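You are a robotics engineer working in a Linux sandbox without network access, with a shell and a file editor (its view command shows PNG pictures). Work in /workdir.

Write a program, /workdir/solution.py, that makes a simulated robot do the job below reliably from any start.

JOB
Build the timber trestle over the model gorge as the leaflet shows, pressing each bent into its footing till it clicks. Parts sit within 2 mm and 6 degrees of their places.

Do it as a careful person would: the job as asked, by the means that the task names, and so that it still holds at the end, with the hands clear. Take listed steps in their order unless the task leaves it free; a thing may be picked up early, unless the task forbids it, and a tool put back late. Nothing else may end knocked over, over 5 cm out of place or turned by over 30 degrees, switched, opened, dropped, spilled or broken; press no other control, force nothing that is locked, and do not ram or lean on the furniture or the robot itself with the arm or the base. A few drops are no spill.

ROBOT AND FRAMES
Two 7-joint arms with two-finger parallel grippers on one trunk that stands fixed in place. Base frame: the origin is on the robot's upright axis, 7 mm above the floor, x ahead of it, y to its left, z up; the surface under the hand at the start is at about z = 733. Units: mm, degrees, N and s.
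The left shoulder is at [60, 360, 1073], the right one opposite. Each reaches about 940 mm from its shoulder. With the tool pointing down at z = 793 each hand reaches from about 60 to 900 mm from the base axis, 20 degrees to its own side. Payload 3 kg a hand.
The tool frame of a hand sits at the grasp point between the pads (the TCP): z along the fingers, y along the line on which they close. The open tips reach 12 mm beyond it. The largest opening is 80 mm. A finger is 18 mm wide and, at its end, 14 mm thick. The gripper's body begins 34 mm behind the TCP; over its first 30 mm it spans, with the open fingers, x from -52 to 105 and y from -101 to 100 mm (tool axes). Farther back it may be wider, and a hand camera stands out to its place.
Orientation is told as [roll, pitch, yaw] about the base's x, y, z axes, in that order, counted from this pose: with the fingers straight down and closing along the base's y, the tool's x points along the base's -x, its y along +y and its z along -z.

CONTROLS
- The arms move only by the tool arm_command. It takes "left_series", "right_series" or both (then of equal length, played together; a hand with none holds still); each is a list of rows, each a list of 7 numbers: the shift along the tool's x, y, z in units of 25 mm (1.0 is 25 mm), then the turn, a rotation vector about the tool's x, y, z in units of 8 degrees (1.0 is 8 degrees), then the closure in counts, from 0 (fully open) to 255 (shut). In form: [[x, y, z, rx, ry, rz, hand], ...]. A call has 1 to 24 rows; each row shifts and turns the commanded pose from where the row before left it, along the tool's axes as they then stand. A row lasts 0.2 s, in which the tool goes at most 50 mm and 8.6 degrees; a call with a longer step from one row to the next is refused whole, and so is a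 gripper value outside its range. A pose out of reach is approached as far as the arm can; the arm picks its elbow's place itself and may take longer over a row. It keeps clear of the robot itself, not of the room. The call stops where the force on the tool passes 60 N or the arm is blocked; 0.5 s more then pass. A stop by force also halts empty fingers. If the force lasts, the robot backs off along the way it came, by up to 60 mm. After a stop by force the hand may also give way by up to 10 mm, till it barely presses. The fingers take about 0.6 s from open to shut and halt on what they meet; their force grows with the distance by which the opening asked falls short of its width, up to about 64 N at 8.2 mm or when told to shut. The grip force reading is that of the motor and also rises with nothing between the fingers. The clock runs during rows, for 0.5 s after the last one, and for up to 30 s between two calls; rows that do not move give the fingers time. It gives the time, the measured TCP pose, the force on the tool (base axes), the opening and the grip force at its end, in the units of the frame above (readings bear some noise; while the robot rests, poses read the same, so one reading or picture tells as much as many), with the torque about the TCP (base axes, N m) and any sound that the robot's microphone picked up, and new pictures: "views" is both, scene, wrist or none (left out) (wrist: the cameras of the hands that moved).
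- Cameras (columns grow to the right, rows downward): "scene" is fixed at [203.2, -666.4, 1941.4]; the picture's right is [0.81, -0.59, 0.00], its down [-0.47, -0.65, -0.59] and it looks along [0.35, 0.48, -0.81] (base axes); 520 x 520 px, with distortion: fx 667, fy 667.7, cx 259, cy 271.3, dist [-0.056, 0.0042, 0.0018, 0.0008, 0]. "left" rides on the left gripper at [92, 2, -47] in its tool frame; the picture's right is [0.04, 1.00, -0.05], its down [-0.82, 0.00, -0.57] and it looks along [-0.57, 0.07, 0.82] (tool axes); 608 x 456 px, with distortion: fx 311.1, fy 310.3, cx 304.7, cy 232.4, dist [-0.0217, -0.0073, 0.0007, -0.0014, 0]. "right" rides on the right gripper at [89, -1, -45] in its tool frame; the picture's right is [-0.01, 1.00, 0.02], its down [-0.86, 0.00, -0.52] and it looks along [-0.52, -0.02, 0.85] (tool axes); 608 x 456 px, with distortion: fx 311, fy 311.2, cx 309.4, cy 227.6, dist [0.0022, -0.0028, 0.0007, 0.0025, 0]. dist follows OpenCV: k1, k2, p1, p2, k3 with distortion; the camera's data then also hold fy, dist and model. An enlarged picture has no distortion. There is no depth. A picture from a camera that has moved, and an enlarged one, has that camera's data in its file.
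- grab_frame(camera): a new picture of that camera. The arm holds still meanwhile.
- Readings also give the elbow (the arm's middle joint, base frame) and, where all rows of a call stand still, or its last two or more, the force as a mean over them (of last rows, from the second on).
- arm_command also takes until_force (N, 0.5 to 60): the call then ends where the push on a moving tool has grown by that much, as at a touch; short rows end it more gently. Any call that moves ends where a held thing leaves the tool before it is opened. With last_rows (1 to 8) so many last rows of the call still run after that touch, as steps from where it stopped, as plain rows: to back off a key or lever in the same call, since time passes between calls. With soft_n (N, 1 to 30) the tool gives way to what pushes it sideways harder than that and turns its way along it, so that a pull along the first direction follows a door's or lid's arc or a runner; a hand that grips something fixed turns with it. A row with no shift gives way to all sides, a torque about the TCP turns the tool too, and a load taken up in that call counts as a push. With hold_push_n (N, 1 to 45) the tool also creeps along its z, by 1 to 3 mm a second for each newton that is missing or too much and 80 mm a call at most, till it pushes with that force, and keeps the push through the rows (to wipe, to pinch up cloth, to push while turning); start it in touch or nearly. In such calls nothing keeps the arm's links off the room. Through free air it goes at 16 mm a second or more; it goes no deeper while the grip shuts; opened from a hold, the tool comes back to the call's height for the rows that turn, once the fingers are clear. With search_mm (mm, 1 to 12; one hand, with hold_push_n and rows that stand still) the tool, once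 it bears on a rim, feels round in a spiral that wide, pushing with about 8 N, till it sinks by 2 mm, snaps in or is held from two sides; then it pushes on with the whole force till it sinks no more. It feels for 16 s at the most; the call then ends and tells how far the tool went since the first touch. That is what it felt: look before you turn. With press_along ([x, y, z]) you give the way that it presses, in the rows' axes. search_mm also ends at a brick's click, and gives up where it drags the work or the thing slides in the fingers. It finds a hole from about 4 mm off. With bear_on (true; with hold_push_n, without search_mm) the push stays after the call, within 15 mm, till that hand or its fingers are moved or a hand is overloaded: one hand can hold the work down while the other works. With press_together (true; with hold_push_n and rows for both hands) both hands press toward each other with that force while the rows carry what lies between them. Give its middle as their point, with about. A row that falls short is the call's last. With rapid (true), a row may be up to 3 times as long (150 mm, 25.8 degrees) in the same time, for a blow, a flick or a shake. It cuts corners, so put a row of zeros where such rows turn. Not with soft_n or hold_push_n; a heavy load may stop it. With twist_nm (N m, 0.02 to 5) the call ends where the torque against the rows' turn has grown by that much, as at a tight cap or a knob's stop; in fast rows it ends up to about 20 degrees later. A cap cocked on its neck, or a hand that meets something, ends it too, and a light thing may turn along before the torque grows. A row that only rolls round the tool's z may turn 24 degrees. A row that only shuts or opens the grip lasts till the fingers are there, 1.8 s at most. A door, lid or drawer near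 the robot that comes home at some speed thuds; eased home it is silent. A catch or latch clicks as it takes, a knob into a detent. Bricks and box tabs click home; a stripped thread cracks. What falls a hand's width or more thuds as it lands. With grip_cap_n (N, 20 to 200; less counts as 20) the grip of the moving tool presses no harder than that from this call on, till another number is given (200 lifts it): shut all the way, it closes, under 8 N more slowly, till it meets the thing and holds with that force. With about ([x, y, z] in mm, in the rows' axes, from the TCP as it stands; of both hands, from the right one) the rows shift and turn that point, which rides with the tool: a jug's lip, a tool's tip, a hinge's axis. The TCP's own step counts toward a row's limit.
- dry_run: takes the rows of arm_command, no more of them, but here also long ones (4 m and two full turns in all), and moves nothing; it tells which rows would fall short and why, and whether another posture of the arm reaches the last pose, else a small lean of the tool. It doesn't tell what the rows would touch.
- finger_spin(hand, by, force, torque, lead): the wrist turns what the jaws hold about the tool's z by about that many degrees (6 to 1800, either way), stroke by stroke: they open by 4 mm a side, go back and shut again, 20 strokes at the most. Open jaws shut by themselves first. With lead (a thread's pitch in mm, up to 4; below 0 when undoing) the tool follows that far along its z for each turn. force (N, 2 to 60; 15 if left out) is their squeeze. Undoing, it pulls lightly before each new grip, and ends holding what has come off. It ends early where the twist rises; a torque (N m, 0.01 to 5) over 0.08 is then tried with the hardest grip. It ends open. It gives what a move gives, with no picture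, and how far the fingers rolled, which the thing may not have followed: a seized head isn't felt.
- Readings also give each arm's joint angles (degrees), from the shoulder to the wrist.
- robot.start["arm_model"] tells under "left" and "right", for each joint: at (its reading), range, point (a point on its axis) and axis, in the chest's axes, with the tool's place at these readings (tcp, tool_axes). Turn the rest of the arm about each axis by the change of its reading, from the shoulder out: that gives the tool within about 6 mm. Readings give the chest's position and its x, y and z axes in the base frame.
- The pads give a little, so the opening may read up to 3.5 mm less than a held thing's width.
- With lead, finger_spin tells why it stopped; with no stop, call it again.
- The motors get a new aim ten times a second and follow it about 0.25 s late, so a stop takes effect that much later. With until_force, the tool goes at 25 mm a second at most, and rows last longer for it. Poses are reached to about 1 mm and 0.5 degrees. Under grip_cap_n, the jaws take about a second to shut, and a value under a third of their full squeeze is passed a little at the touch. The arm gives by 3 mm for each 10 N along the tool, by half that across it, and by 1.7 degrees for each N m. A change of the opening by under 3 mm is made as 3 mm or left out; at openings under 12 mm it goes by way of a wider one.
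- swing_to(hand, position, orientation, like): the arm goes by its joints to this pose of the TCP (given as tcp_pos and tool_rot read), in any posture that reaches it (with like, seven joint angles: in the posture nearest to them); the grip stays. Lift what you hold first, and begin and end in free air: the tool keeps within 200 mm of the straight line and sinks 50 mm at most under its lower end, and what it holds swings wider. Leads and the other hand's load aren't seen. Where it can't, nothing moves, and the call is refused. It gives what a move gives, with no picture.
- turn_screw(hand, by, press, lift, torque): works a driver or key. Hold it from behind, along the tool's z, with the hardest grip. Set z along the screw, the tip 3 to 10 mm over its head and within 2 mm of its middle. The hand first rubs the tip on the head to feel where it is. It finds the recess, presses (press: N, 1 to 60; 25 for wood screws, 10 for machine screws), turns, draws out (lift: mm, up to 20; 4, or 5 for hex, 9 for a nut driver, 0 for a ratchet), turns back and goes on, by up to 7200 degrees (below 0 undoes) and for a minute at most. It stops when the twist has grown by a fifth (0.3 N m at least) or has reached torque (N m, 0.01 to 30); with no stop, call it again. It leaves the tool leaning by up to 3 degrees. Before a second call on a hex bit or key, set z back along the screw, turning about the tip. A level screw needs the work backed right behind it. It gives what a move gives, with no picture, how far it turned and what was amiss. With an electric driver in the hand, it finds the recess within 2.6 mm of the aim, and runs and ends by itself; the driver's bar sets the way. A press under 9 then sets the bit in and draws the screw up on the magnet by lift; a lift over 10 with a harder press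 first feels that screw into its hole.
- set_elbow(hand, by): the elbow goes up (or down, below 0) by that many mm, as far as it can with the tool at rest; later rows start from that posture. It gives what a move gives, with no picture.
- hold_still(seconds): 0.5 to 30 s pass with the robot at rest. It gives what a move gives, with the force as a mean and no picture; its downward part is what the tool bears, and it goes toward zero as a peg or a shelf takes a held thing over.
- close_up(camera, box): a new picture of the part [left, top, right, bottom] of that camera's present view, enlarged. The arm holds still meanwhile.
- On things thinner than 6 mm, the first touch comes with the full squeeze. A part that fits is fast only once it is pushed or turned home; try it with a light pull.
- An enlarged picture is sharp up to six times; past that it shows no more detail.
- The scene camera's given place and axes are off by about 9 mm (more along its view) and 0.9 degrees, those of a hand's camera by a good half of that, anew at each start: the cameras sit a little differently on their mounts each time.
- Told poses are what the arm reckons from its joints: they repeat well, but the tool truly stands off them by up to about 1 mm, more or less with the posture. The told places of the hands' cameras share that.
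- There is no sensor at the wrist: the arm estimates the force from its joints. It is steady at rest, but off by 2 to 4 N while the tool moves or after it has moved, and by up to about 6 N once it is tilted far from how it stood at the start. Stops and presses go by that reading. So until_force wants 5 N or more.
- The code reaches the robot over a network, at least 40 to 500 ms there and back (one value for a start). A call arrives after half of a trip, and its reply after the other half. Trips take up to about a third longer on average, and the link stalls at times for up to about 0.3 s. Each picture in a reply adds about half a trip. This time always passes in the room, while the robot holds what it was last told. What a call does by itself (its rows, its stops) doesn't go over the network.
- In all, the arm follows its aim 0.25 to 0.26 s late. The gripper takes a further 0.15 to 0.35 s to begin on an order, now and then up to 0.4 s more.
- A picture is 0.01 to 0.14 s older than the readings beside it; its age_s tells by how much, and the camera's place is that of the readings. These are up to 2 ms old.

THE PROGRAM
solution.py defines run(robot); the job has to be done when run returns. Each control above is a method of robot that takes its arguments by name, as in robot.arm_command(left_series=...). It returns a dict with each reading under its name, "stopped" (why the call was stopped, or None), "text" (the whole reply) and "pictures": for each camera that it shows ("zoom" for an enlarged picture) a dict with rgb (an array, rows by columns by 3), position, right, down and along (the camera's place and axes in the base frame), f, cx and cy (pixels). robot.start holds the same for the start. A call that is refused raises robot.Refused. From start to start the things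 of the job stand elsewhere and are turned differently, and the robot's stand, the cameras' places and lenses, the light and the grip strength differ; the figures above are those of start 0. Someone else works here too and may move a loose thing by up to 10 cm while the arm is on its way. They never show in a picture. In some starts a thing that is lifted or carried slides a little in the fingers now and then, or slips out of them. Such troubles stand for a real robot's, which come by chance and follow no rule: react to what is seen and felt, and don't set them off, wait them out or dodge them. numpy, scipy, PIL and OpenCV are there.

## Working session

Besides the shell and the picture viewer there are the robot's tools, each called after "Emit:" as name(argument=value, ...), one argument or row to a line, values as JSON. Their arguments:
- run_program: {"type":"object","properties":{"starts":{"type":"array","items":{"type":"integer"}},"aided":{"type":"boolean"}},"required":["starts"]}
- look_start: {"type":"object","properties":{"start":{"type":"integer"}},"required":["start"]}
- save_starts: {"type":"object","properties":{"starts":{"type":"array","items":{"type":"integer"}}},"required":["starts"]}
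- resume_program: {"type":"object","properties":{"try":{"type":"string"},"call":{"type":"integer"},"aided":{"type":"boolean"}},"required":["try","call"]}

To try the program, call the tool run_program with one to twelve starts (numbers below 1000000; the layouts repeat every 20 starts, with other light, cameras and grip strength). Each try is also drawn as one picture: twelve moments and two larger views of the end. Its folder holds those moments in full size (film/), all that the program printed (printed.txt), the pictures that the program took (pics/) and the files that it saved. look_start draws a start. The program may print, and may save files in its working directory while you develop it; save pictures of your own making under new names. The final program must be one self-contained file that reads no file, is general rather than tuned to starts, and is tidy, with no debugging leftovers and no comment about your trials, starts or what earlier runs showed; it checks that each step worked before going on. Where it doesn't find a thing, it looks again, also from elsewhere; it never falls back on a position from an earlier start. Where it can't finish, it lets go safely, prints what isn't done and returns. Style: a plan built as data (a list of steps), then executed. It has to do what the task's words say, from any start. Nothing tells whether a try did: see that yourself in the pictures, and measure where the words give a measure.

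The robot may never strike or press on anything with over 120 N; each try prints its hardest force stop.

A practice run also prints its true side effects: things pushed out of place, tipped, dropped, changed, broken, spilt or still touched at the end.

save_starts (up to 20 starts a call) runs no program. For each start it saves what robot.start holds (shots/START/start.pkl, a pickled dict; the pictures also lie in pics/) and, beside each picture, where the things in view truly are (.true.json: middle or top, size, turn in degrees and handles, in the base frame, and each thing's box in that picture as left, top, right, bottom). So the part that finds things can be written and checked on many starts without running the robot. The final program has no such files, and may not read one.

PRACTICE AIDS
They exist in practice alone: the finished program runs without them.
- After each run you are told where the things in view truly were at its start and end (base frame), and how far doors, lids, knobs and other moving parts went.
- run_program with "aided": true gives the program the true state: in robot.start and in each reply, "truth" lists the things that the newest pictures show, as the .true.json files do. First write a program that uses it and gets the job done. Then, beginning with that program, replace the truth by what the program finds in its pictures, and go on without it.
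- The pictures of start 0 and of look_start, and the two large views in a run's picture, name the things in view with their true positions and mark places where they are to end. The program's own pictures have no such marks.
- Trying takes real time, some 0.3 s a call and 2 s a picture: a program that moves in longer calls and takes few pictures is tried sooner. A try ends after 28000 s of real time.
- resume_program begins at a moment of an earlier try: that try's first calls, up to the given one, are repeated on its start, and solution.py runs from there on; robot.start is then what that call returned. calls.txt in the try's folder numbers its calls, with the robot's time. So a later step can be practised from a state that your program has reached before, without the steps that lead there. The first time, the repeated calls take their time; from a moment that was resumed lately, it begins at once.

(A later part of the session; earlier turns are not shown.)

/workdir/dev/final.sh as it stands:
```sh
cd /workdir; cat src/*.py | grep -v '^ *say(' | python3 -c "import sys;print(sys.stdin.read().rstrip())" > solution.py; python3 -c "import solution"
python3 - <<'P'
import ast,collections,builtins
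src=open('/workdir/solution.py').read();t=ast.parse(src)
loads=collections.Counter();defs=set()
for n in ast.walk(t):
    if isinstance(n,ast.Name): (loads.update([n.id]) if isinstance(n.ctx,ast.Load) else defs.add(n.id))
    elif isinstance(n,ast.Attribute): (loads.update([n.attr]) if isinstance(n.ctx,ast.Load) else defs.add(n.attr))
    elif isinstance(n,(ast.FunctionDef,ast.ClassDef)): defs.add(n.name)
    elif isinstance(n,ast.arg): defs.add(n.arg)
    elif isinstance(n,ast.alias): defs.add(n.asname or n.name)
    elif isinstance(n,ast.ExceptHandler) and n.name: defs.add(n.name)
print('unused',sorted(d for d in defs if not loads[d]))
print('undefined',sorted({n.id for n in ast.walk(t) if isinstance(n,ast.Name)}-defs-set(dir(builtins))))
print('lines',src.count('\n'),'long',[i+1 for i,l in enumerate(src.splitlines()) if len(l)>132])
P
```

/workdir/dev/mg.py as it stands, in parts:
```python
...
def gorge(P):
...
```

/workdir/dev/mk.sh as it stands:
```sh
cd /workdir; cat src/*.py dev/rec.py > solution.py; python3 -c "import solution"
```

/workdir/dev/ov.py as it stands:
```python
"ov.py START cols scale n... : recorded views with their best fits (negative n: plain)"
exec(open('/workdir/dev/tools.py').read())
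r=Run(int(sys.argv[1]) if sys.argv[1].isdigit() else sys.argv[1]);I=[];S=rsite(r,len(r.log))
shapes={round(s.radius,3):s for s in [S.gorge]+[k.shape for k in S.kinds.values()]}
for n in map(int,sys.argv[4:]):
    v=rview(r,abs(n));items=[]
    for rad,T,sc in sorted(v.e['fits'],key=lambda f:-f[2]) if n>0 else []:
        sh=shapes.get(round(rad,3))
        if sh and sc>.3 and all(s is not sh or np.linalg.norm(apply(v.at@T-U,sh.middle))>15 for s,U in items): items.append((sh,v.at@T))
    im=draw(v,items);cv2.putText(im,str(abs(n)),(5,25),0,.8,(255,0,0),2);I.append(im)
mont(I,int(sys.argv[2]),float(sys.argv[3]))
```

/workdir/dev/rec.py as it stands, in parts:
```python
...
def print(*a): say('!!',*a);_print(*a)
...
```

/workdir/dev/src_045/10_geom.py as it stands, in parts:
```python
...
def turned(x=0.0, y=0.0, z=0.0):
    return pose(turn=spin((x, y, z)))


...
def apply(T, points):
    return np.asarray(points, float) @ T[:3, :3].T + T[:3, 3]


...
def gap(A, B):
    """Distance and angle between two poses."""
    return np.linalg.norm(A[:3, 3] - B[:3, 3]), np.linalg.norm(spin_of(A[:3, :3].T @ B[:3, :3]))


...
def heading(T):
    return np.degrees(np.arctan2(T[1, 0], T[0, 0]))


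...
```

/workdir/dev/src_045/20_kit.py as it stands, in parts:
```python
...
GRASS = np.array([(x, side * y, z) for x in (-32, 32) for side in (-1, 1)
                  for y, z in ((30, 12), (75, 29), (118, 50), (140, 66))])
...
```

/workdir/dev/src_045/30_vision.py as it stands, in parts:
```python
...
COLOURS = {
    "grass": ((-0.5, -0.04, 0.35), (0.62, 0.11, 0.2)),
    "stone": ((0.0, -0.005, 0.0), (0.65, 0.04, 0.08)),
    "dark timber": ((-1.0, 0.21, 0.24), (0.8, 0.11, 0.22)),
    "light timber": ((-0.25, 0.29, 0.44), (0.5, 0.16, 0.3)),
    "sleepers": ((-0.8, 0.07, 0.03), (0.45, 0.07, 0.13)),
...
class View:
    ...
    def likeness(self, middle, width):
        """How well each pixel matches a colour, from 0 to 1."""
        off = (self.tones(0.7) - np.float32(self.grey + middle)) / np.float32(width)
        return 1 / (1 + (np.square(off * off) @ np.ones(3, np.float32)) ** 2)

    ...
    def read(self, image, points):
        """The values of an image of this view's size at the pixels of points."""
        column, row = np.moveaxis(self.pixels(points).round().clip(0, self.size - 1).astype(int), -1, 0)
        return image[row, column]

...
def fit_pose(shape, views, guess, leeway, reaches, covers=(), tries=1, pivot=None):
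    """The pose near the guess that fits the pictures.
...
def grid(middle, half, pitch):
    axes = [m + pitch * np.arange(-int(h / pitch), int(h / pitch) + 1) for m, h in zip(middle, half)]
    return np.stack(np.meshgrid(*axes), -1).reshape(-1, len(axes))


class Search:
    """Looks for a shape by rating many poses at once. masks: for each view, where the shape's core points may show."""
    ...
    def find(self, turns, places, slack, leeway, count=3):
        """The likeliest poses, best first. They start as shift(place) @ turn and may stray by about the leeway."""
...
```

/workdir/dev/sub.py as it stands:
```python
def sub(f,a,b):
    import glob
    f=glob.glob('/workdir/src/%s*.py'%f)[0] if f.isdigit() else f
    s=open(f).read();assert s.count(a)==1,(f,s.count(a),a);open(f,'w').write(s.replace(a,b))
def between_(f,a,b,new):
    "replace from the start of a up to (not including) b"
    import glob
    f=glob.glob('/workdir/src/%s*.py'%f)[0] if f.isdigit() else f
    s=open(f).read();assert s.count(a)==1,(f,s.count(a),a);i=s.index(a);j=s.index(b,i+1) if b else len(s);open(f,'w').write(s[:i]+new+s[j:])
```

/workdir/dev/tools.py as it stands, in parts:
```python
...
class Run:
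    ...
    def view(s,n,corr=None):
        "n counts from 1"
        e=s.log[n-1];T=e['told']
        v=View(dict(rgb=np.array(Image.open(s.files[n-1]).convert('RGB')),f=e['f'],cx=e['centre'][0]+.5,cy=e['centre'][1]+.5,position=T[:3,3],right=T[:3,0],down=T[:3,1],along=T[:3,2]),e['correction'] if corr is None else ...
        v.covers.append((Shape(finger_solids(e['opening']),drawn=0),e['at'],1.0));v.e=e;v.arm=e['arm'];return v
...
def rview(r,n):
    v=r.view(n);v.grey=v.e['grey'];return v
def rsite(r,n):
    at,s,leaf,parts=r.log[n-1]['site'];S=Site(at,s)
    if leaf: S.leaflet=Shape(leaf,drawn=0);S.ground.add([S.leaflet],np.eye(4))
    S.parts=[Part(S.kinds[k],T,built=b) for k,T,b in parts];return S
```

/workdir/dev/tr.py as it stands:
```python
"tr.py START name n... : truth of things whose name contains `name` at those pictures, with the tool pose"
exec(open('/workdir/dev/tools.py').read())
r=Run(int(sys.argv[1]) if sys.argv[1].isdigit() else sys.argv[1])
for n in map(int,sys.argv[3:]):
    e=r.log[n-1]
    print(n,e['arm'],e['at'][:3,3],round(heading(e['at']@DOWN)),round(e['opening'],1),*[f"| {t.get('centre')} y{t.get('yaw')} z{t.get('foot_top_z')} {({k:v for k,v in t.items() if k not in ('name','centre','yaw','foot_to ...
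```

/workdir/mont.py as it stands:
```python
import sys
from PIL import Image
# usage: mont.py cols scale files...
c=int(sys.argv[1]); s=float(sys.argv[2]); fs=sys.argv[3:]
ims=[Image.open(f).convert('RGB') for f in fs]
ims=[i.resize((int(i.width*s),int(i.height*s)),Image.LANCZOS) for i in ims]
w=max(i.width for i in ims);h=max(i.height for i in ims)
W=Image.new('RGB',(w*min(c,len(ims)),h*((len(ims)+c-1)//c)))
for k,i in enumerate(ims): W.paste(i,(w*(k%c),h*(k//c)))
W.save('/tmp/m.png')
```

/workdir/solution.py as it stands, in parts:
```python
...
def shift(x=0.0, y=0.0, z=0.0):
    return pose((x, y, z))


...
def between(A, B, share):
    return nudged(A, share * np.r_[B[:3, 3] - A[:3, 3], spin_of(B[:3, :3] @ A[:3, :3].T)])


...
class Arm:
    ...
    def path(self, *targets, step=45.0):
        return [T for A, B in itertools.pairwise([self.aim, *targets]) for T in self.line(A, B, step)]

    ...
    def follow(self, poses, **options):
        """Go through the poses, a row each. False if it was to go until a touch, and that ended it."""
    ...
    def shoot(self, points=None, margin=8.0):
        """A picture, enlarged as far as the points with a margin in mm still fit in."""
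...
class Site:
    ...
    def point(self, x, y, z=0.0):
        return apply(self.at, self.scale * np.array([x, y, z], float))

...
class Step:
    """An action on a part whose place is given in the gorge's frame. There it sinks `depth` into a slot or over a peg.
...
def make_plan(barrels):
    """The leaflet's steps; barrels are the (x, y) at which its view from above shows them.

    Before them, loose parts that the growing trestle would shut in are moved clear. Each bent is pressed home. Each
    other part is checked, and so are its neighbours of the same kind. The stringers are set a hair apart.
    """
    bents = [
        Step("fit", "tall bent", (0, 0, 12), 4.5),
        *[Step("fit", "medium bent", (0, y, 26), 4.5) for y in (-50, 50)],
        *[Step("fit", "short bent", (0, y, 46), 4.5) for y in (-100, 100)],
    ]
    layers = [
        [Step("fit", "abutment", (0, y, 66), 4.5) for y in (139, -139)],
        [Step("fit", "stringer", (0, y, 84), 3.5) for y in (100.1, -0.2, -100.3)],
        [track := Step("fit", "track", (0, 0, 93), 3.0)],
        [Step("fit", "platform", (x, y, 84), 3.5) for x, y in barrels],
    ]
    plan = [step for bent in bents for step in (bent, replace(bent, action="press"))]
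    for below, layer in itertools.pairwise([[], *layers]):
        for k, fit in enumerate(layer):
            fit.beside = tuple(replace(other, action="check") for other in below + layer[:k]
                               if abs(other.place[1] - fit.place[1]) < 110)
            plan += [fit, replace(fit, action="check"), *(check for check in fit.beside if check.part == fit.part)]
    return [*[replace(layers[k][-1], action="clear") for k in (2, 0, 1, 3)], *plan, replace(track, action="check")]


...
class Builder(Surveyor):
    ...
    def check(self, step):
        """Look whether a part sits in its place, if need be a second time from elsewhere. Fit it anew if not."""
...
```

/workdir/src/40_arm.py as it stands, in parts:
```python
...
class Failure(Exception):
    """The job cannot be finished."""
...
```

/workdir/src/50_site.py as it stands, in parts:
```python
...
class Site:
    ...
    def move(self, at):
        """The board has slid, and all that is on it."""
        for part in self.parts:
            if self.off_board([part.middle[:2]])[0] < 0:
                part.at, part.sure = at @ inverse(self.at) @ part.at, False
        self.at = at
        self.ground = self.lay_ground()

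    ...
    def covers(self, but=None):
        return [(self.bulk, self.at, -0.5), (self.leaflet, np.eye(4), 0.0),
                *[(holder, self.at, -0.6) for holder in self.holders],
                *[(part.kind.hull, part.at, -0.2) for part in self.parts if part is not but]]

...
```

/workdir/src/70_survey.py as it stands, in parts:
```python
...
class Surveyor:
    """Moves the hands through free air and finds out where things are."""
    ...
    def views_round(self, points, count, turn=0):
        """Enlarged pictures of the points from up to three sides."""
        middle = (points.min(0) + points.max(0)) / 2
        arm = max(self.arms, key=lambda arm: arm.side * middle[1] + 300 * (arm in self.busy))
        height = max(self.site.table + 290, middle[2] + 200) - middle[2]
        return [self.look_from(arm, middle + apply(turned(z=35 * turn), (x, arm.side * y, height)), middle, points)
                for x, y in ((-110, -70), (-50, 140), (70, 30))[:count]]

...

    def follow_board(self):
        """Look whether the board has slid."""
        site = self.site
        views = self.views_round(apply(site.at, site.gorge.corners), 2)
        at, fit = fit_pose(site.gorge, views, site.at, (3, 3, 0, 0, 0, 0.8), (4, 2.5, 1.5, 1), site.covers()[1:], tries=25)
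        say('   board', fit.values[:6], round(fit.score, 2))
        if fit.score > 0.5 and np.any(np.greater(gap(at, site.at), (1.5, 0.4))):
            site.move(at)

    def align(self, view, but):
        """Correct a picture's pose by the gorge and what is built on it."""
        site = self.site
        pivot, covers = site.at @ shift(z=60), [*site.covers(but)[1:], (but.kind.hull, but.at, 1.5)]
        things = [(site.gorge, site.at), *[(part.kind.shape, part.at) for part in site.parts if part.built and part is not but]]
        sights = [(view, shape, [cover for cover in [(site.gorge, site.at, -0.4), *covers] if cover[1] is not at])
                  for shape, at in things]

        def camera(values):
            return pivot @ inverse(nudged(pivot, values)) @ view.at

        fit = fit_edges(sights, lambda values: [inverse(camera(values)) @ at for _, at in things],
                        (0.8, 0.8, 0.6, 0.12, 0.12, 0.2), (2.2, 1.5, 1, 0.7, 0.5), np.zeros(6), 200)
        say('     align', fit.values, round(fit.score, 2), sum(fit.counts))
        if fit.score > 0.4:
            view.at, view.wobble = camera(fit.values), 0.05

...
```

```bash
cd /workdir && python3 - <<'P'
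exec(open('/workdir/dev/sub.py').read())
between_('70','    def follow_board(self):','    def align(','''    def follow_board(self):
        """Look whether the board has slid."""
        site = self.site
        turns, places = [turned(z=heading(site.at) + yaw) for yaw in range(-8, 9)], grid(site.at[:3, 3], (45, 45, 0), 2)
        for turn in range(3):
            views = self.views_round(apply(site.at, site.gorge.corners), 2, turn)
            search = Search(site.gorge, site.scale * GRASS, views, [view.likeness(*COLOURS["grass"]) for view in views])
            fits = [fit_pose(site.gorge, views, guess, (3, 3, 0, 0, 0, 0.8), (4, 2.5, 1.5, 1), site.covers()[1:], tries=6)
                    for guess in (site.at, *search.find(turns, places, 1.5, (1.5, 1.5, 0, 0, 0, 0.6)))]
            at, fit = max(fits, key=lambda found: found[1].score)
            say('   board', at[:3, 3] - site.at[:3, 3], round(gap(at, site.at)[1], 2), round(fit.score, 2))
            if fit.score > 0.55:
                if np.any(np.greater(gap(at, site.at), (1.5, 0.4))):
                    site.move(at)
                return
        raise Failure("the gorge is no longer where it was")

''')
P
sed -n '70,120p' dev/tools.py; cat > dev/t50.py <<'P'
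exec(open('/workdir/dev/tools.py').read())
import time,re
def say(*a): print(*a)
jobs=[('045_start108',97),('045_start108',103)]
for d in ('045_start105','045_start106','029_start92','029_start97'):
    for l in open(f'/workdir/runs/{d}/log.txt'):
        if ' board ' in l: jobs.append((d,int(l[1:4])))
for d,n in jobs:
    r=Run('/workdir/runs/'+d);S=Surveyor.__new__(Surveyor);S.site=rsite(r,n);S.views_round=lambda *a:[rview(r,n-1),rview(r,n)]
    t=time.time();print(d,n,end='')
    try:S.follow_board()
    except Failure as f: print(f)
    print('      t',round(time.time()-t,1))
P
python3 dev/t50.py
```

```text
    for v in V: v.grey=c['grey'][v.arm]
    return V
sys.path.insert(0,'/workdir/dev');from lay import things
def trueleaf(r,i): return [t for t in r.extra+r.truth+things(i%20)+things(i%20+20) if 'leaflet' in t['name']][0]
def say(*a): print(*a)
def rview(r,n):
    v=r.view(n);v.grey=v.e['grey'];return v
def rsite(r,n):
    at,s,leaf,parts=r.log[n-1]['site'];S=Site(at,s)
    if leaf: S.leaflet=Shape(leaf,drawn=0);S.ground.add([S.leaflet],np.eye(4))
    S.parts=[Part(S.kinds[k],T,built=b) for k,T,b in parts];return S
045_start108 97   board [ -3.05 -13.99   0.  ] 0.14 0.72
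      t 3.5
045_start108 103   board [ -2.76 -13.75  -0.  ] 0.16 0.72
      t 3.2
045_start105 25   board [ 0.08 -0.09 -0.  ] 0.02 0.91
      t 0.7
045_start105 157   board [-0.48 -0.51 -0.  ] 0.08 0.77
      t 3.6
045_start106 123   board [-1.02  0.24  0.  ] 0.02 0.85
      t 2.7
045_start106 182   board [-0.69  0.23  0.  ] 0.18 0.89
      t 1.8
029_start92 146   board [-0.33  0.73  0.  ] 0.14 0.87
      t 2.0
029_start92 152   board [-0.41  0.96  0.  ] 0.14 0.86
      t 1.7
029_start92 191   board [-0.38  0.22  0.  ] 0.07 0.87
      t 0.9
029_start92 199   board [0.06 0.18 0.  ] 0.04 0.86
      t 1.3
029_start92 205   board [-0.19  0.32  0.  ] 0.08 0.87
      t 0.9
029_start97 192   board [ 0.38  0.5  -0.  ] 0.01 0.83
      t 2.1
029_start97 261   board [ 0.74  0.78 -0.  ] 0.0 0.83
      t 2.2
029_start97 288   board [0.34 0.07 0.  ] 0.01 0.9
      t 1.4
029_start97 312   board [ 0.41 -0.1   0.  ] 0.01 0.89
      t 2.6
```

```bash
cd /workdir; awk '/STEP fit the stringer on the left/{f=1} f&&!/align|unwind|settle/{print; n++} n>34{exit}' runs/045_start106/log.txt | cut -c1-190
```

```text
[ 99  993] STEP fit the stringer on the left
[ 99  996]   GRASP stringer right 24  from [ 757. -210.  755.] 0 [10.  1. 94.] [10.  1. 94.] 24 12 to [731. 107. 827.] 0
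[100  999]    pregrasp 50 [-0.61 -0.19  0.21 -0.    0.07 -0.02] 0.95
[100 1003]    closed [0.22 0.04 0.68] 23.2 24.0 [-1.1  1.  -0.5]
[100 1009]    watcher [-75.81 356.02 346.92] [-17.09  -3.16 -59.31]
[102 1014]    in hand [ 0.22 -0.83  0.66] [-0.13  0.43  0.08] [0.76 0.97] [609, 196] off [ 0.74 -0.98 15.55] [-0.05  0.08 -0.32]
[104 1017]    in hand [ 0.01 -0.03  0.08] [0.05 0.07 0.01] [0.82 0.94] [611, 196] off [-0.11 -0.68  5.65] [-0.12  0.04 -0.33]
[104 1021]    touch [ 0.11 -0.12  0.09] [ 0.21 -0.08  0.17] [-1.  -0.3 -1.3] 0
[106 1024]    in hand [-0.19  0.22 -0.08] [ 0.02 -0.04  0.  ] [0.83 0.96] [605, 156] off [-0.17 -0.16  0.83] [ 0.4  -0.03  0.15]
[106 1059]      opened 24.5 24.2
[106 1060]      opened 29.0 29.1
[106 1062] STEP check the stringer on the left
[108 1065]    CHECK [-0.1  -0.23  0.35 -0.21  0.09  0.19] [0.79 0.89] [0.28 0.53 0.3 ] 0.9
[108 1065] STEP fit the stringer in the middle
[108 1069]   GRASP stringer right 16  from [ 650. -218.  755.] 0 [ 0. -0. 94.] [ 0.  0. 94.] 24 12 to [738.  15. 827.] 0
[109 1071]    pregrasp 50 [-0.47 -0.12  0.37  0.06  0.11 -0.07] 0.94
[109 1076]    closed [-0.27 -0.   -0.07] 22.9 24.0 [-0.4  0.4 -1.2]
[109 1082]    watcher [-87.66 307.2  284.41] [-29.14  -5.54 -57.17]
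[111 1088]    in hand [ 0.05 -0.91  0.55] [-0.36 -0.06 -0.32] [0.85 0.91] [592, 209] off [ 0.73 -0.34 16.28] [0.16 0.11 0.1 ]
[113 1094]    in hand [-0.11 -0.07 -0.18] [-0.13 -0.06  0.04] [0.88 0.93] [562, 209] off [ 0.53 -0.47  5.96] [ 0.18 -0.09 -0.32]
[113 1096]    touch [0.16 0.29 0.29] [ 0.03 -0.11 -0.33] [-0.3  1.5  0.5] 0
[115 1098]    in hand [-0.03 -0.09  0.07] [ 0.04 -0.06  0.03] [0.84 0.88] [531, 169] off [ 0.11 -0.06  0.64] [ 0.21 -0.11 -0.35]
[115 1101]      opened 24.2 23.9
[115 1103]      opened 29.0 29.1
[115 1105] STEP check the stringer in the middle
[117 1108]    CHECK [-0.3   0.4   0.49  0.01  0.16 -0.22] [0.79 0.9 ] [0.51 0.54 0.27] 0.9
[117 1108] STEP check the stringer on the left
[117 1115]    watcher [-336.37 -151.81  323.05] [ 28.67 -23.79  24.33]
[119 1120]    CHECK [-0.33 -0.03  1.41 -0.36 -0.48  0.51] [0.28 0.26] [0.29 1.82 0.78] 0.86
[119 1125]      no route right 1150 [ 658. -136. 1150.] 1
[119 1125]      no route right 1110 [ 658. -136. 1150.] 1
[119 1125]      no route right 1070 [ 658. -136. 1150.] 1
[119 1125]      no route right 1147 [ 668. -142. 1147.] 1
[119 1125]      no route right 1110 [ 668. -142. 1147.] 1
[119 1125]      no route right 1070 [ 668. -142. 1147.] 1
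```

```bash
cd /workdir && awk '/^\[119/{f=1} f&&!/align|unwind|settle|no route/{print; n++} n>24{exit}' runs/045_start106/log.txt | cut -c1-190; python3 dev/tr.py 106 stringer 108 113 115 117 119 121 126| sed "s/{'tilt'/{t/g" | cut -c1-330; python3 dev/ov.py 106 3 0.7 112 114 116 -113 -115 -117
```

```text
[119 1120]    CHECK [-0.33 -0.03  1.41 -0.36 -0.48  0.51] [0.28 0.26] [0.29 1.82 0.78] 0.86
[119 1125]    watcher [-148.04 -239.82  293.05] [36.83 -6.1  53.95]
[121 1131]    CHECK [ 0.69 -0.34  0.09  0.14  0.86  0.97] [0.25 0.24] [0.69 0.43 1.3 ] 0.77
[121 1131] !! Setback (check the stringer on the left): it does not sit right.
[123 1141]    board [-1.08  0.23  0.   -0.    0.   -0.02] 0.85
[126 1176]    found strin[734, 108, 834]L8:0.74
[126 1184]   GRASP stringer left 13  from [734. 108. 834.] 8 [  0.   8. -93.] [ -0.  -0. -86.] 24 12 to [731. 107. 827.] 0
[127 1188]    pregrasp 50 [ 0.22 -0.06  0.49 -0.15  0.02  0.25] 0.74
[127 1195]    closed [ 0.29  0.1  -0.12] 23.2 24.0 [-0.8 -0.9  1.8]
[127 1199]    watcher [-147.33 -240.12  309.29] [36.83 -6.1  53.95]
[129 1205]    in hand [-0.69  0.42  0.14] [-0.37  0.25 -0.45] [0.85 0.84] [307, 565] off [ 0.99 -0.77 16.22] [ 0.37 -0.24  0.05]
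[131 1210]    in hand [0.2  0.09 0.04] [ 0.13 -0.2   0.28] [0.84 0.83] [270, 566] off [-0.19 -0.07  5.38] [-0.33 -0.05 -0.22]
[131 1214]    touch [ 0.31 -0.13  0.33] [-0.15 -0.05 -0.15] [ 0.5 -0.8  0.6] 0
[133 1217]    in hand [ 0.07 -0.17 -0.25] [-0.09 -0.11  0.04] [0.91 0.75] [237, 565] off [ 0.29 -0.    0.34] [-0.31 -0.11 -0.21]
[133 1221]      opened 24.5 24.2
[133 1222]      opened 29.0 29.1
[135 1230]    CHECK [-0.03 -0.25  0.01  0.2  -0.1   0.06] [0.84 0.76] [0.23 0.19 0.23] 0.9
[135 1230] STEP fit the stringer on the right
[135 1236]   GRASP stringer right 15  from [ 704. -214.  755.] 0 [ 0. -0. 94.] [ 0.  0. 94.] 24 12 to [744. -77. 827.] 0
[136 1239]    pregrasp 50 [-0.77 -0.3   0.06 -0.05  0.1  -0.02] 0.94
[136 1245]    closed [-0.66  0.29 -0.74] 22.9 24.0 [ 0.8  0.7 -1.8]
[136 1251]    watcher [-89.38 215.96 284.98] [-29.14  -5.54 -57.17]
[138 1256]    in hand [-0.31 -0.61  0.66] [-0.23 -0.16  0.34] [0.81 0.93] [592, 212] off [-0.32  0.57 15.88] [ 0.17 -0.04 -0.11]
[140 1264]    in hand [ 0.31 -0.02  0.11] [0.02 0.11 0.  ] [0.79 0.92] [561, 214] off [-0.25 -0.58  5.23] [ 0.06 -0.08  0.37]
[140 1267]    touch [-0.24  0.21 -0.29] [-0.05 -0.1   0.34] [-0.4  0.3  0.9] 0
108 right [731.84  81.59 891.84] 94 79.7 | [650.0, -218.0, 755.0] y-86.0 z[750.0, 761.0] {t: 0} | [703.0, -214.0, 755.0] y-86.0 z[750.0, 761.0] {t: 0} | [730.0, 107.0, 833.0] y-86.0 z[828.0, 838.0] {t: 0}
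113 right [738.62  -8.61 848.2 ] 93 22.9 | [703.0, -214.0, 755.0] y-86.0 z[750.0, 761.0] {t: 0} | [730.0, 107.0, 833.0] y-86.0 z[828.0, 838.0] {t: 0} | [738.0, 15.0, 839.0] y-86.0 z[833.0, 844.0] {t: 0}
115 right [738.1   -8.25 842.94] 93 22.9 | [703.0, -214.0, 755.0] y-86.0 z[750.0, 761.0] {t: 0} | [734.0, 108.0, 835.0] y-92.0 z[828.0, 842.0] {t: 8} | [737.0, 15.0, 833.0] y-86.0 z[828.0, 839.0] {t: 0}
117 right [737.86  -8.61 893.15] 94 80.0 | [703.0, -214.0, 755.0] y-86.0 z[750.0, 761.0] {t: 0} | [734.0, 108.0, 835.0] y-92.0 z[828.0, 842.0] {t: 8} | [737.0, 16.0, 833.0] y-86.0 z[828.0, 838.0] {t: 0}
119 left [731.01 107.87 902.69] -31 80.0 | [703.0, -214.0, 755.0] y-86.0 z[750.0, 761.0] {t: 0} | [734.0, 108.0, 835.0] y-92.0 z[828.0, 842.0] {t: 8} | [737.0, 16.0, 833.0] y-86.0 z[828.0, 838.0] {t: 0}
121 left [730.79 107.7  902.55] 4 80.0 | [703.0, -214.0, 755.0] y-86.0 z[750.0, 761.0] {t: 0} | [734.0, 108.0, 835.0] y-92.0 z[828.0, 842.0] {t: 8} | [737.0, 16.0, 833.0] y-86.0 z[828.0, 838.0] {t: 0}
126 left [744.93  93.86 958.39] -137 80.0 | [703.0, -214.0, 755.0] y-86.0 z[750.0, 761.0] {t: 0} | [734.0, 108.0, 835.0] y-92.0 z[828.0, 842.0] {t: 8} | [737.0, 16.0, 833.0] y-86.0 z[828.0, 838.0] {t: 0}
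```

View /tmp/m.png

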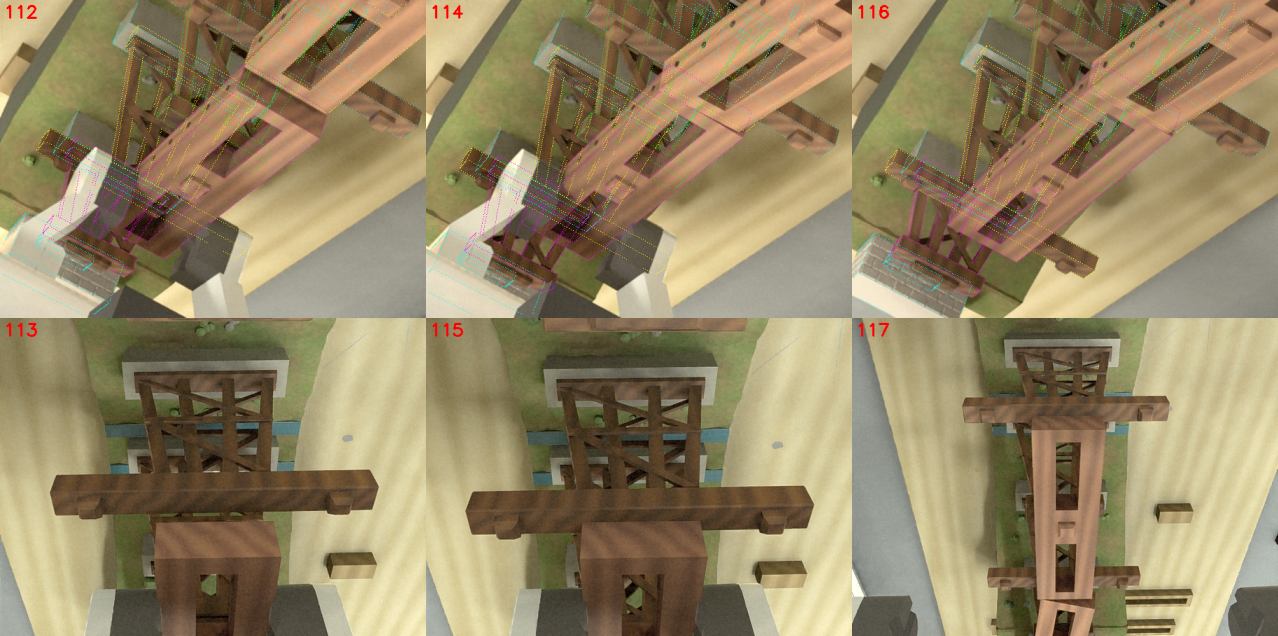

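```bash
cd /workdir && cat > dev/cn.sh <<'P'
# cn.sh RUNDIR pic_from pic_to : call numbers
awk -v a=$2 -v b=$3 '/close_up/{n++} n>=a && n<=b {printf "%s %s%s; ", $1, substr($4,1,3), ($4=="close_up"? n : "")}' /workdir/runs/$1/calls.txt; echo
P
sh dev/cn.sh 045_start106 112 115; sh dev/mk.sh; cat dev/rs.py >> solution.py; cat >> solution.py <<'P'
def _T(b,name):
    x=b.left.robot.hold_still(seconds=.5)
    return [(t['centre'],t['yaw'],t['tilt']) for t in {str(t['centre']):t for t in x['truth'] if name in t['name'] and t['centre'][2]>800}.values()]
def _h(b):
    a=b.right;a.closure=255;a.shoot();t=shift(z=-5.9)@a.at@shift(0,0,0);t=shift(-.5,.47,0)@t
    print(_T(b,'stringer'))
    for z in (4,2,1,0,-1,-2,-3,-4,-5):
        a.follow([between(a.aim,shift(z=z)@t,.5),shift(z=z)@t]);print(z,(a.at-t)[:3,3],a.force,_T(b,'stringer'))
    b.busy=set()
RS=('045_start106',113,'fit the stringer in the middle',0,_h)
P
```

```text
461 clo112; 462 clo113; 463 arm; 464 clo114; 465 clo115; 466 arm; 467 arm; 468 arm; 469 arm; 470 arm; 
```

Emit:
resume_program(
  try="045_start106",
  call=462,
  aided=true,
)

```text
start 106: the program crashed; ended at 880 s after 23 calls; force stops 0; side effects: tr span0 is still touched; picture: runs/048_start106/film.png
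truly, at the start (base frame, mm): stone abutment middle [807.0, -339.0, 745.0], turned 160.0 degrees; stone abutment middle [837.0, -250.0, 758.0], turned 161.0 degrees; fire barrel platform middle [561.0, -212.0, 746.0], turned 45.0 degrees; stringer span middle [651.0, -218.0, 755.0], turned -86.0 degrees; stringer span middle [704.0, -214.0, 755.0], turned -86.0 degrees; stringer span middle [758.0, -210.0, 755.0], turned -86.0 degrees; bridge track middle [660.0, 10.0, 761.0], turned -86.0 degrees; short trestle bent middle [620.0, 289.0, 769.0], turned 83.0 degrees; medium trestle bent middle [753.0, 234.0, 778.0], turned 94.0 degrees; tall trestle bent middle [649.0, 190.0, 785.0], turned 94.0 degrees; medium trestle bent middle [747.0, 295.0, 778.0], turned 100.0 degrees; short trestle bent middle [646.0, 231.0, 769.0], turned 94.0 degrees; contact cleaner can middle [685.0, -489.0, 802.0], turned 151.0 degrees; model gorge middle [738.0, 15.0, 782.0], turned -86.0 degrees; trestle board middle [718.0, 14.0, 747.0], turned -86.0 degrees
truly, at the end (base frame, mm): stone abutment middle [746.0, -113.0, 819.0], turned 93.0 degrees; fire barrel platform middle [552.0, 127.0, 746.0], turned -176.0 degrees; stone abutment middle [728.0, 144.0, 819.0], turned 93.0 degrees; fire barrel platform middle [561.0, -212.0, 746.0], turned 45.0 degrees; stringer span middle [737.0, 15.0, 833.0], turned -86.0 degrees; stringer span middle [703.0, -214.0, 755.0], turned -86.0 degrees; stringer span middle [735.0, 109.0, 836.0], turned -106.0 degrees; bridge track middle [493.0, 0.0, 741.0], turned -86.0 degrees; short trestle bent middle [731.0, 108.0, 811.0], turned 93.0 degrees; medium trestle bent middle [740.0, -31.0, 802.0], turned 94.0 degrees; tall trestle bent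 middle [737.0, 15.0, 796.0], turned 94.0 degrees; medium trestle bent middle [734.0, 61.0, 802.0], turned 94.0 degrees; short trestle bent middle [743.0, -77.0, 811.0], turned 93.0 degrees; model gorge middle [737.0, 15.0, 782.0], turned -86.0 degrees; trestle board middle [717.0, 14.0, 747.0], turned -86.0 degrees; trestle leaflet middle [995.0, 31.0, 865.0], turned -85.0 degrees
[([738.0, 15.0, 839.0], -86.0, 0), ([730.0, 107.0, 833.0], -86.0, 0)]
4 [-0.6  -0.17  4.4 ] [-0.6  0.3 -1. ] [([737.0, 15.0, 837.0], -86.0, 0), ([730.0, 107.0, 833.0], -86.0, 0)]
2 [-0.4  -0.27  1.9 ] [-0.6  0.2  0. ] [([737.0, 15.0, 835.0], -86.0, 0), ([730.0, 107.0, 833.0], -86.0, 0)]
1 [-0.5  -0.17  0.6 ] [-0.7  0.8 -0.2] [([737.0, 15.0, 834.0], -86.0, 0), ([731.0, 108.0, 833.0], -88.0, 0)]
0 [-0.5  -0.17  0.2 ] [-0.7  0.8  1.3] [([737.0, 15.0, 833.0], -86.0, 0), ([731.0, 108.0, 833.0], -88.0, 0)]
-1 [-0.5  -0.07  0.2 ] [-0.6  0.9  2.4] [([737.0, 15.0, 833.0], -86.0, 0), ([734.0, 108.0, 836.0], -107.0, 2)]
-2 [-0.5  -0.07  0.1 ] [-1.2  0.6  4.2] [([737.0, 15.0, 833.0], -86.0, 0), ([734.0, 108.0, 836.0], -107.0, 2)]
-3 [-0.4  -0.07  0.1 ] [-1.8  0.2  5.9] [([737.0, 15.0, 833.0], -86.0, 0), ([735.0, 109.0, 836.0], -106.0, 5)]
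-4 [-0.3   0.03  0.1 ] [-2.5 -0.2  7.4] [([737.0, 15.0, 833.0], -86.0, 0), ([735.0, 109.0, 836.0], -106.0, 5)]
-5 [-0.1   0.13  0.1 ] [-3.3 -0.7  9. ] [([737.0, 15.0, 833.0], -86.0, 0), ([735.0, 109.0, 836.0], -106.0, 5)]
done
Traceback (most recent call last):
  File "solution.py", line 2196, in run
    say('cpu',_time.process_time(),'MB',__import__('resource').getrusage(0).ru_maxrss//1024,'most wound',[a.most for a in _B[0].arms]);open('log.txt','w').write('\n'.join(_TXT)+'\n')
                                                                                                          ^^^^^^
AttributeError: 'Arm' object has no attribute 'most'. Did you mean: 'mount'?
```

```bash
cd /workdir && sed -i 's/\[a.most for a in/[getattr(a,"most",0) for a in/' dev/rec.py; cat > dev/p5.py <<'P'
def _T(b,name):
    x=b.left.robot.hold_still(seconds=.5)
    return [(t['centre'],t['yaw'],t['tilt']) for t in {str(t['centre']):t for t in x['truth'] if name in t['name'] and t['centre'][2]>800}.values()]
def _h(b):
    a=b.right;a.closure=255;a.shoot();t=shift(z=-5.9)@a.at@shift(0,0,0);t=shift(-.5,.47,0)@t
    j=b.site.point(0,50,90)
    print(_T(b,'stringer'))
    for y,z in STEPS:
        g=shift(0,y,z)@t
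        a.follow([between(a.aim,g,.5),g]);print(z,(a.at-t)[:3,3],a.force,_T(b,'stringer'))
        if z<3: b.left.shoot(np.array([j]),10)
    b.busy=set()
RS=('045_start106',113,'fit the stringer in the middle',0,_h)
P
sh dev/mk.sh; cat dev/rs.py dev/p5.py >> solution.py; echo "STEPS=[(-.7,z) for z in (5,4,2,1,0,-1,-2,-4)]" >> solution.py
```

```text
(no output)
```

Emit:
resume_program(
  try="045_start106",
  call=462,
  aided=true,
)

```text
start 106: the program ran to its end; ended at 879 s after 27 calls; force stops 0; side effects: tr span0 is still touched; picture: runs/049_start106/film.png
truly, at the start (base frame, mm): stone abutment middle [807.0, -339.0, 745.0], turned 160.0 degrees; stone abutment middle [837.0, -250.0, 758.0], turned 161.0 degrees; fire barrel platform middle [561.0, -212.0, 746.0], turned 45.0 degrees; stringer span middle [651.0, -218.0, 755.0], turned -86.0 degrees; stringer span middle [704.0, -214.0, 755.0], turned -86.0 degrees; stringer span middle [758.0, -210.0, 755.0], turned -86.0 degrees; bridge track middle [660.0, 10.0, 761.0], turned -86.0 degrees; short trestle bent middle [620.0, 289.0, 769.0], turned 83.0 degrees; medium trestle bent middle [753.0, 234.0, 778.0], turned 94.0 degrees; tall trestle bent middle [649.0, 190.0, 785.0], turned 94.0 degrees; medium trestle bent middle [747.0, 295.0, 778.0], turned 100.0 degrees; short trestle bent middle [646.0, 231.0, 769.0], turned 94.0 degrees; contact cleaner can middle [685.0, -489.0, 802.0], turned 151.0 degrees; model gorge middle [738.0, 15.0, 782.0], turned -86.0 degrees; trestle board middle [718.0, 14.0, 747.0], turned -86.0 degrees
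truly, at the end (base frame, mm): stone abutment middle [746.0, -113.0, 819.0], turned 93.0 degrees; fire barrel platform middle [552.0, 127.0, 746.0], turned -176.0 degrees; stone abutment middle [728.0, 143.0, 819.0], turned 94.0 degrees; fire barrel platform middle [561.0, -212.0, 746.0], turned 45.0 degrees; stringer span middle [737.0, 15.0, 833.0], turned -86.0 degrees; stringer span middle [703.0, -214.0, 755.0], turned -86.0 degrees; stringer span middle [731.0, 108.0, 833.0], turned -88.0 degrees; bridge track middle [493.0, 0.0, 741.0], turned -86.0 degrees; short trestle bent middle [731.0, 108.0, 811.0], turned 93.0 degrees; medium trestle bent middle [740.0, -31.0, 802.0], turned 94.0 degrees; tall trestle bent middle [737.0, 15.0, 796.0], turned 94.0 degrees; medium trestle bent middle [734.0, 61.0, 802.0], turned 94.0 degrees; short trestle bent middle [743.0, -77.0, 811.0], turned 93.0 degrees; model gorge middle [737.0, 15.0, 782.0], turned -86.0 degrees; trestle board middle [717.0, 14.0, 747.0], turned -86.0 degrees; trestle leaflet middle [995.0, 31.0, 865.0], turned -85.0 degrees
[([738.0, 15.0, 839.0], -86.0, 0), ([730.0, 107.0, 833.0], -86.0, 0)]
5 [-0.4  -0.17  5.2 ] [-1.1 -0.1 -0.6] [([737.0, 15.0, 838.0], -86.0, 0), ([730.0, 107.0, 833.0], -86.0, 0)]
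4 [-0.4  -0.17  4.  ] [-1.2 -0.4 -0.8] [([737.0, 15.0, 837.0], -86.0, 0), ([730.0, 107.0, 833.0], -86.0, 0)]
2 [-0.5  -0.07  2.2 ] [ 1.7 -0.7 -1. ] [([737.0, 15.0, 835.0], -86.0, 0), ([731.0, 108.0, 833.0], -88.0, 0)]
1 [-0.3  -0.17  0.9 ] [ 1.5  0.  -0.9] [([737.0, 15.0, 833.0], -86.0, 0), ([731.0, 108.0, 833.0], -88.0, 0)]
0 [-0.2  -0.17  0.6 ] [ 0.3  0.  -0.2] [([737.0, 15.0, 833.0], -86.0, 0), ([731.0, 108.0, 833.0], -88.0, 0)]
-1 [-0.3  -0.17  0.6 ] [0.6 0.  1.1] [([737.0, 15.0, 833.0], -86.0, 0), ([731.0, 108.0, 833.0], -88.0, 0)]
-2 [-0.3  -0.17  0.6 ] [1.1 1.6 2.3] [([737.0, 15.0, 833.0], -86.0, 0), ([731.0, 108.0, 833.0], -88.0, 0)]
-4 [-0.2  -0.07  0.5 ] [-1.4 -0.9  6.3] [([737.0, 15.0, 833.0], -86.0, 0), ([731.0, 108.0, 833.0], -87.0, 0)]
done
```

```bash
cd /workdir && ls runs/049_start106/pics | grep png; python3 mont.py 2 1 $(ls runs/049_start106/pics/*zoom.png | sed -n '2p;7p')
```

```text
510_zoom.png
512_left.png
513_right.png
514_zoom.png
522_zoom.png
525_zoom.png
528_zoom.png
531_zoom.png
534_zoom.png
537_zoom.png
```

View /tmp/m.png

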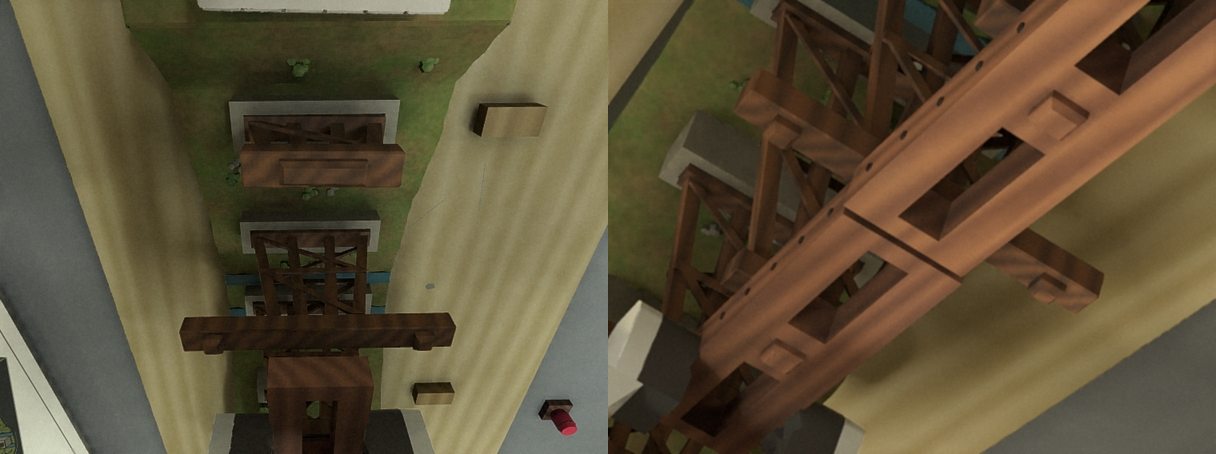

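```bash
cd /workdir && python3 - <<'P'
exec(open('/workdir/dev/sub.py').read())
sub('70','''            plan += [fit, replace(fit, action="check"), *(check for check in fit.beside if check.part == fit.part)]
    return [*[replace(layers[k][-1], action="clear") for k in (2, 0, 1, 3)], *plan, replace(track, action="check")]
''','''            plan += [*[check for check in fit.beside if check != plan[-1]], fit, replace(fit, action="check")]
    clearing = [replace(layer[-1], action="clear") for layer in (track, abutments, stringers, platforms)]
    return [*clearing, *plan, *plan[-1].beside]
''')
between_('70','''    layers = [
''','''    plan = [step for bent''','''    abutments = [Step("fit", "abutment", (0, y, 66), 4.5) for y in (139, -139)]
    stringers = [Step("fit", "stringer", (0, y, 84), 3.5) for y in (100.1, -0.2, -100.3)]
    track = [Step("fit", "track", (0, 0, 93), 3.0)]
    platforms = [Step("fit", "platform", (x, y, 84), 3.5) for x, y in barrels]
''')
sub('70','itertools.pairwise([[], *layers])','itertools.pairwise([[], abutments, stringers, track, platforms])')
sub('70','''Each bent is pressed home. Each
    other part is checked, and so are its neighbours of the same kind. The stringers are set a hair apart.''','''Each bent is pressed home. Each
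    other part is checked, and again before something is fitted on or beside it. The stringers are set a hair apart.''')
P
sh dev/final.sh; python3 - <<'P'
import sys;sys.path.insert(0,'/workdir')
import solution as s
print('; '.join(str(st).replace('the ','') for st in s.make_plan([(-29,50),(29,-50)])))
P
for s in 105 106; do awk '/STEP fit the platform/{f=1} f&&!/align|unwind|settle|no route|opened|watcher/{print}' runs/045_start$s/log.txt | cut -c1-170 | grep -B9 -A8 "Setback"; echo; done
```

```text
unused ['_', '__str__', 'run']
undefined []
lines 2114 long []
clear track in middle; clear abutment on right; clear stringer on right; clear platform on right; fit tall bent in middle; press tall bent in middle; fit medium bent on right; press medium bent on right; fit medium bent on left; press medium bent on left; fit short bent on right; press short bent on right; fit short bent on left; press short bent on left; fit abutment on left; check abutment on left; fit abutment on right; check abutment on right; check abutment on left; fit stringer on left; check stringer on left; fit stringer in middle; check stringer in middle; check abutment on right; fit stringer on right; check stringer on right; check stringer on left; check stringer in middle; fit track in middle; check track in middle; fit platform on left; check platform on left; check track in middle; fit platform on right; check platform on right; check track in middle; check platform on left
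[149 1395] STEP fit the platform on the left
[152 1420]    found platf[589, 9, 756]L1:0.77
[152 1423]   GRASP platform left 4  from [589.   9. 756.] 1 [-1. -0.  6.] [-0. -0. -6.] 12 12 to [699.  75. 829.] 0
[153 1428]    pregrasp 50 [0.75 0.26 0.68 0.59 0.18 0.41] 0.92
[153 1436]    closed [-0.42  0.18 -0.32] 10.8 12.2 [ 2.1 -0.7 -0.2]
[155 1510]      slid 3 0.78
[155 1510]    in hand [-0.83 -1.44  0.09] [  0.91  -1.12 -41.1 ] [0.87 0.73] [50, 91] off [ 0.46  0.29 12.92] [-0.71 -0.98 41.38]
[155 1510] !! Setback (fit the platform on the left): it has slid too far in the fingers.
[157 1603]    board [-0.47 -0.5  -0.    0.   -0.    0.11] 0.75
[160 1614]    found platf[522, 0, 742]L0:0.74
[163 1628]    found platf[596, 131, 756]L0:0.84
[163 1631]   GRASP platform left 3  from [596. 131. 756.] 0 [ -0.   0. -30.] [-0. -0. -6.] 12 12 to [699.  75. 829.] 0
[164 1634]    pregrasp 50 [ 0.12 -0.12  0.44  0.35 -0.17 -0.1 ] 0.85
[164 1638]    closed [ 0.72 -0.04 -0.33] 10.8 12.2 [ 2.4  0.5 -1.7]
[166 1649]    in hand [-0.6   0.72 -0.07] [ 0.24  0.06 -0.25] [0.84 0.66] [108, 76] off [ 0.43  0.42 13.87] [0.02 0.05 0.07]
[168 1653]    in hand [ 0.01 -0.09 -0.13] [-0.19 -0.08 -0.23] [0.85 0.67] [80, 75] off [-0.46 -0.48  6.52] [ 0.19 -0.06  0.3 ]

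[172 1501] STEP check the platform on the left
[174 1505]    CHECK [ 0.03 -0.13  0.34 -0.07  0.2  -0.32] [0.83 0.87] [0.14 0.38 0.38] 0.84
[174 1505] STEP fit the platform on the right
[177 1518]    found platf[552, 127, 745]L1:0.90
[177 1522]   GRASP platform right 8  from [552. 127. 745.] 1 [ 5.  0. 94.] [ 0. -6.  4.] 11 12 to [768. -29. 827.] 0
[178 1526]    pregrasp 50 [0.11 0.31 0.22 0.54 0.19 0.26] 0.94
[178 1533]    closed [-0.11  0.4   0.13] 10.2 11.4 [ 0.4  0.7 -0.4]
[180 1544]      slid 3 0.79
[180 1544]    in hand [0.33 1.19 0.29] [ -3.49  -0.92 -36.33] [0.63 0.92] [50, 64] off [ 0.08 -0.86 13.3 ] [-0.15 -1.12 36.56]
[180 1544] !! Setback (fit the platform on the right): it has slid too far in the fingers.
[182 1566]    board [-0.69  0.23  0.    0.   -0.   -0.18] 0.89
[185 1577]    found platf[552, 1, 745]L0:0.93
[185 1579]   GRASP platform right 7  from [552.   1. 745.] 0 [ 0. -5.  4.] [ 0. -5.  4.] 11 12 to [768. -29. 827.] 0
[186 1584]    pregrasp 50 [ 0.1  -0.15  0.29 -0.05  0.02  0.23] 0.94
[186 1589]    closed [-0.28 -0.22  0.65] 10.2 11.4 [-0.2 -1.  -0.9]
[188 1599]    in hand [ 0.03 -0.39  0.15] [-0.32 -2.16  0.08] [0.75 0.94] [86, 37] off [ 0.51  0.68 11.57] [ 0.1  -2.2   0.39]
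[190 1605]    hidden [20, 0]
[190 1611]    touch [0.31 0.16 0.77] [-0.08  0.03 -0.09] [-0.7  0.3  0.7] 0
```

```bash
cd /workdir && sh dev/mk.sh; rm -rf dev/src_050; cp -r src dev/src_050; df -h /workdir | tail -1
```

```text
/dev/vda        252G  7.6G   74G  10% /
```

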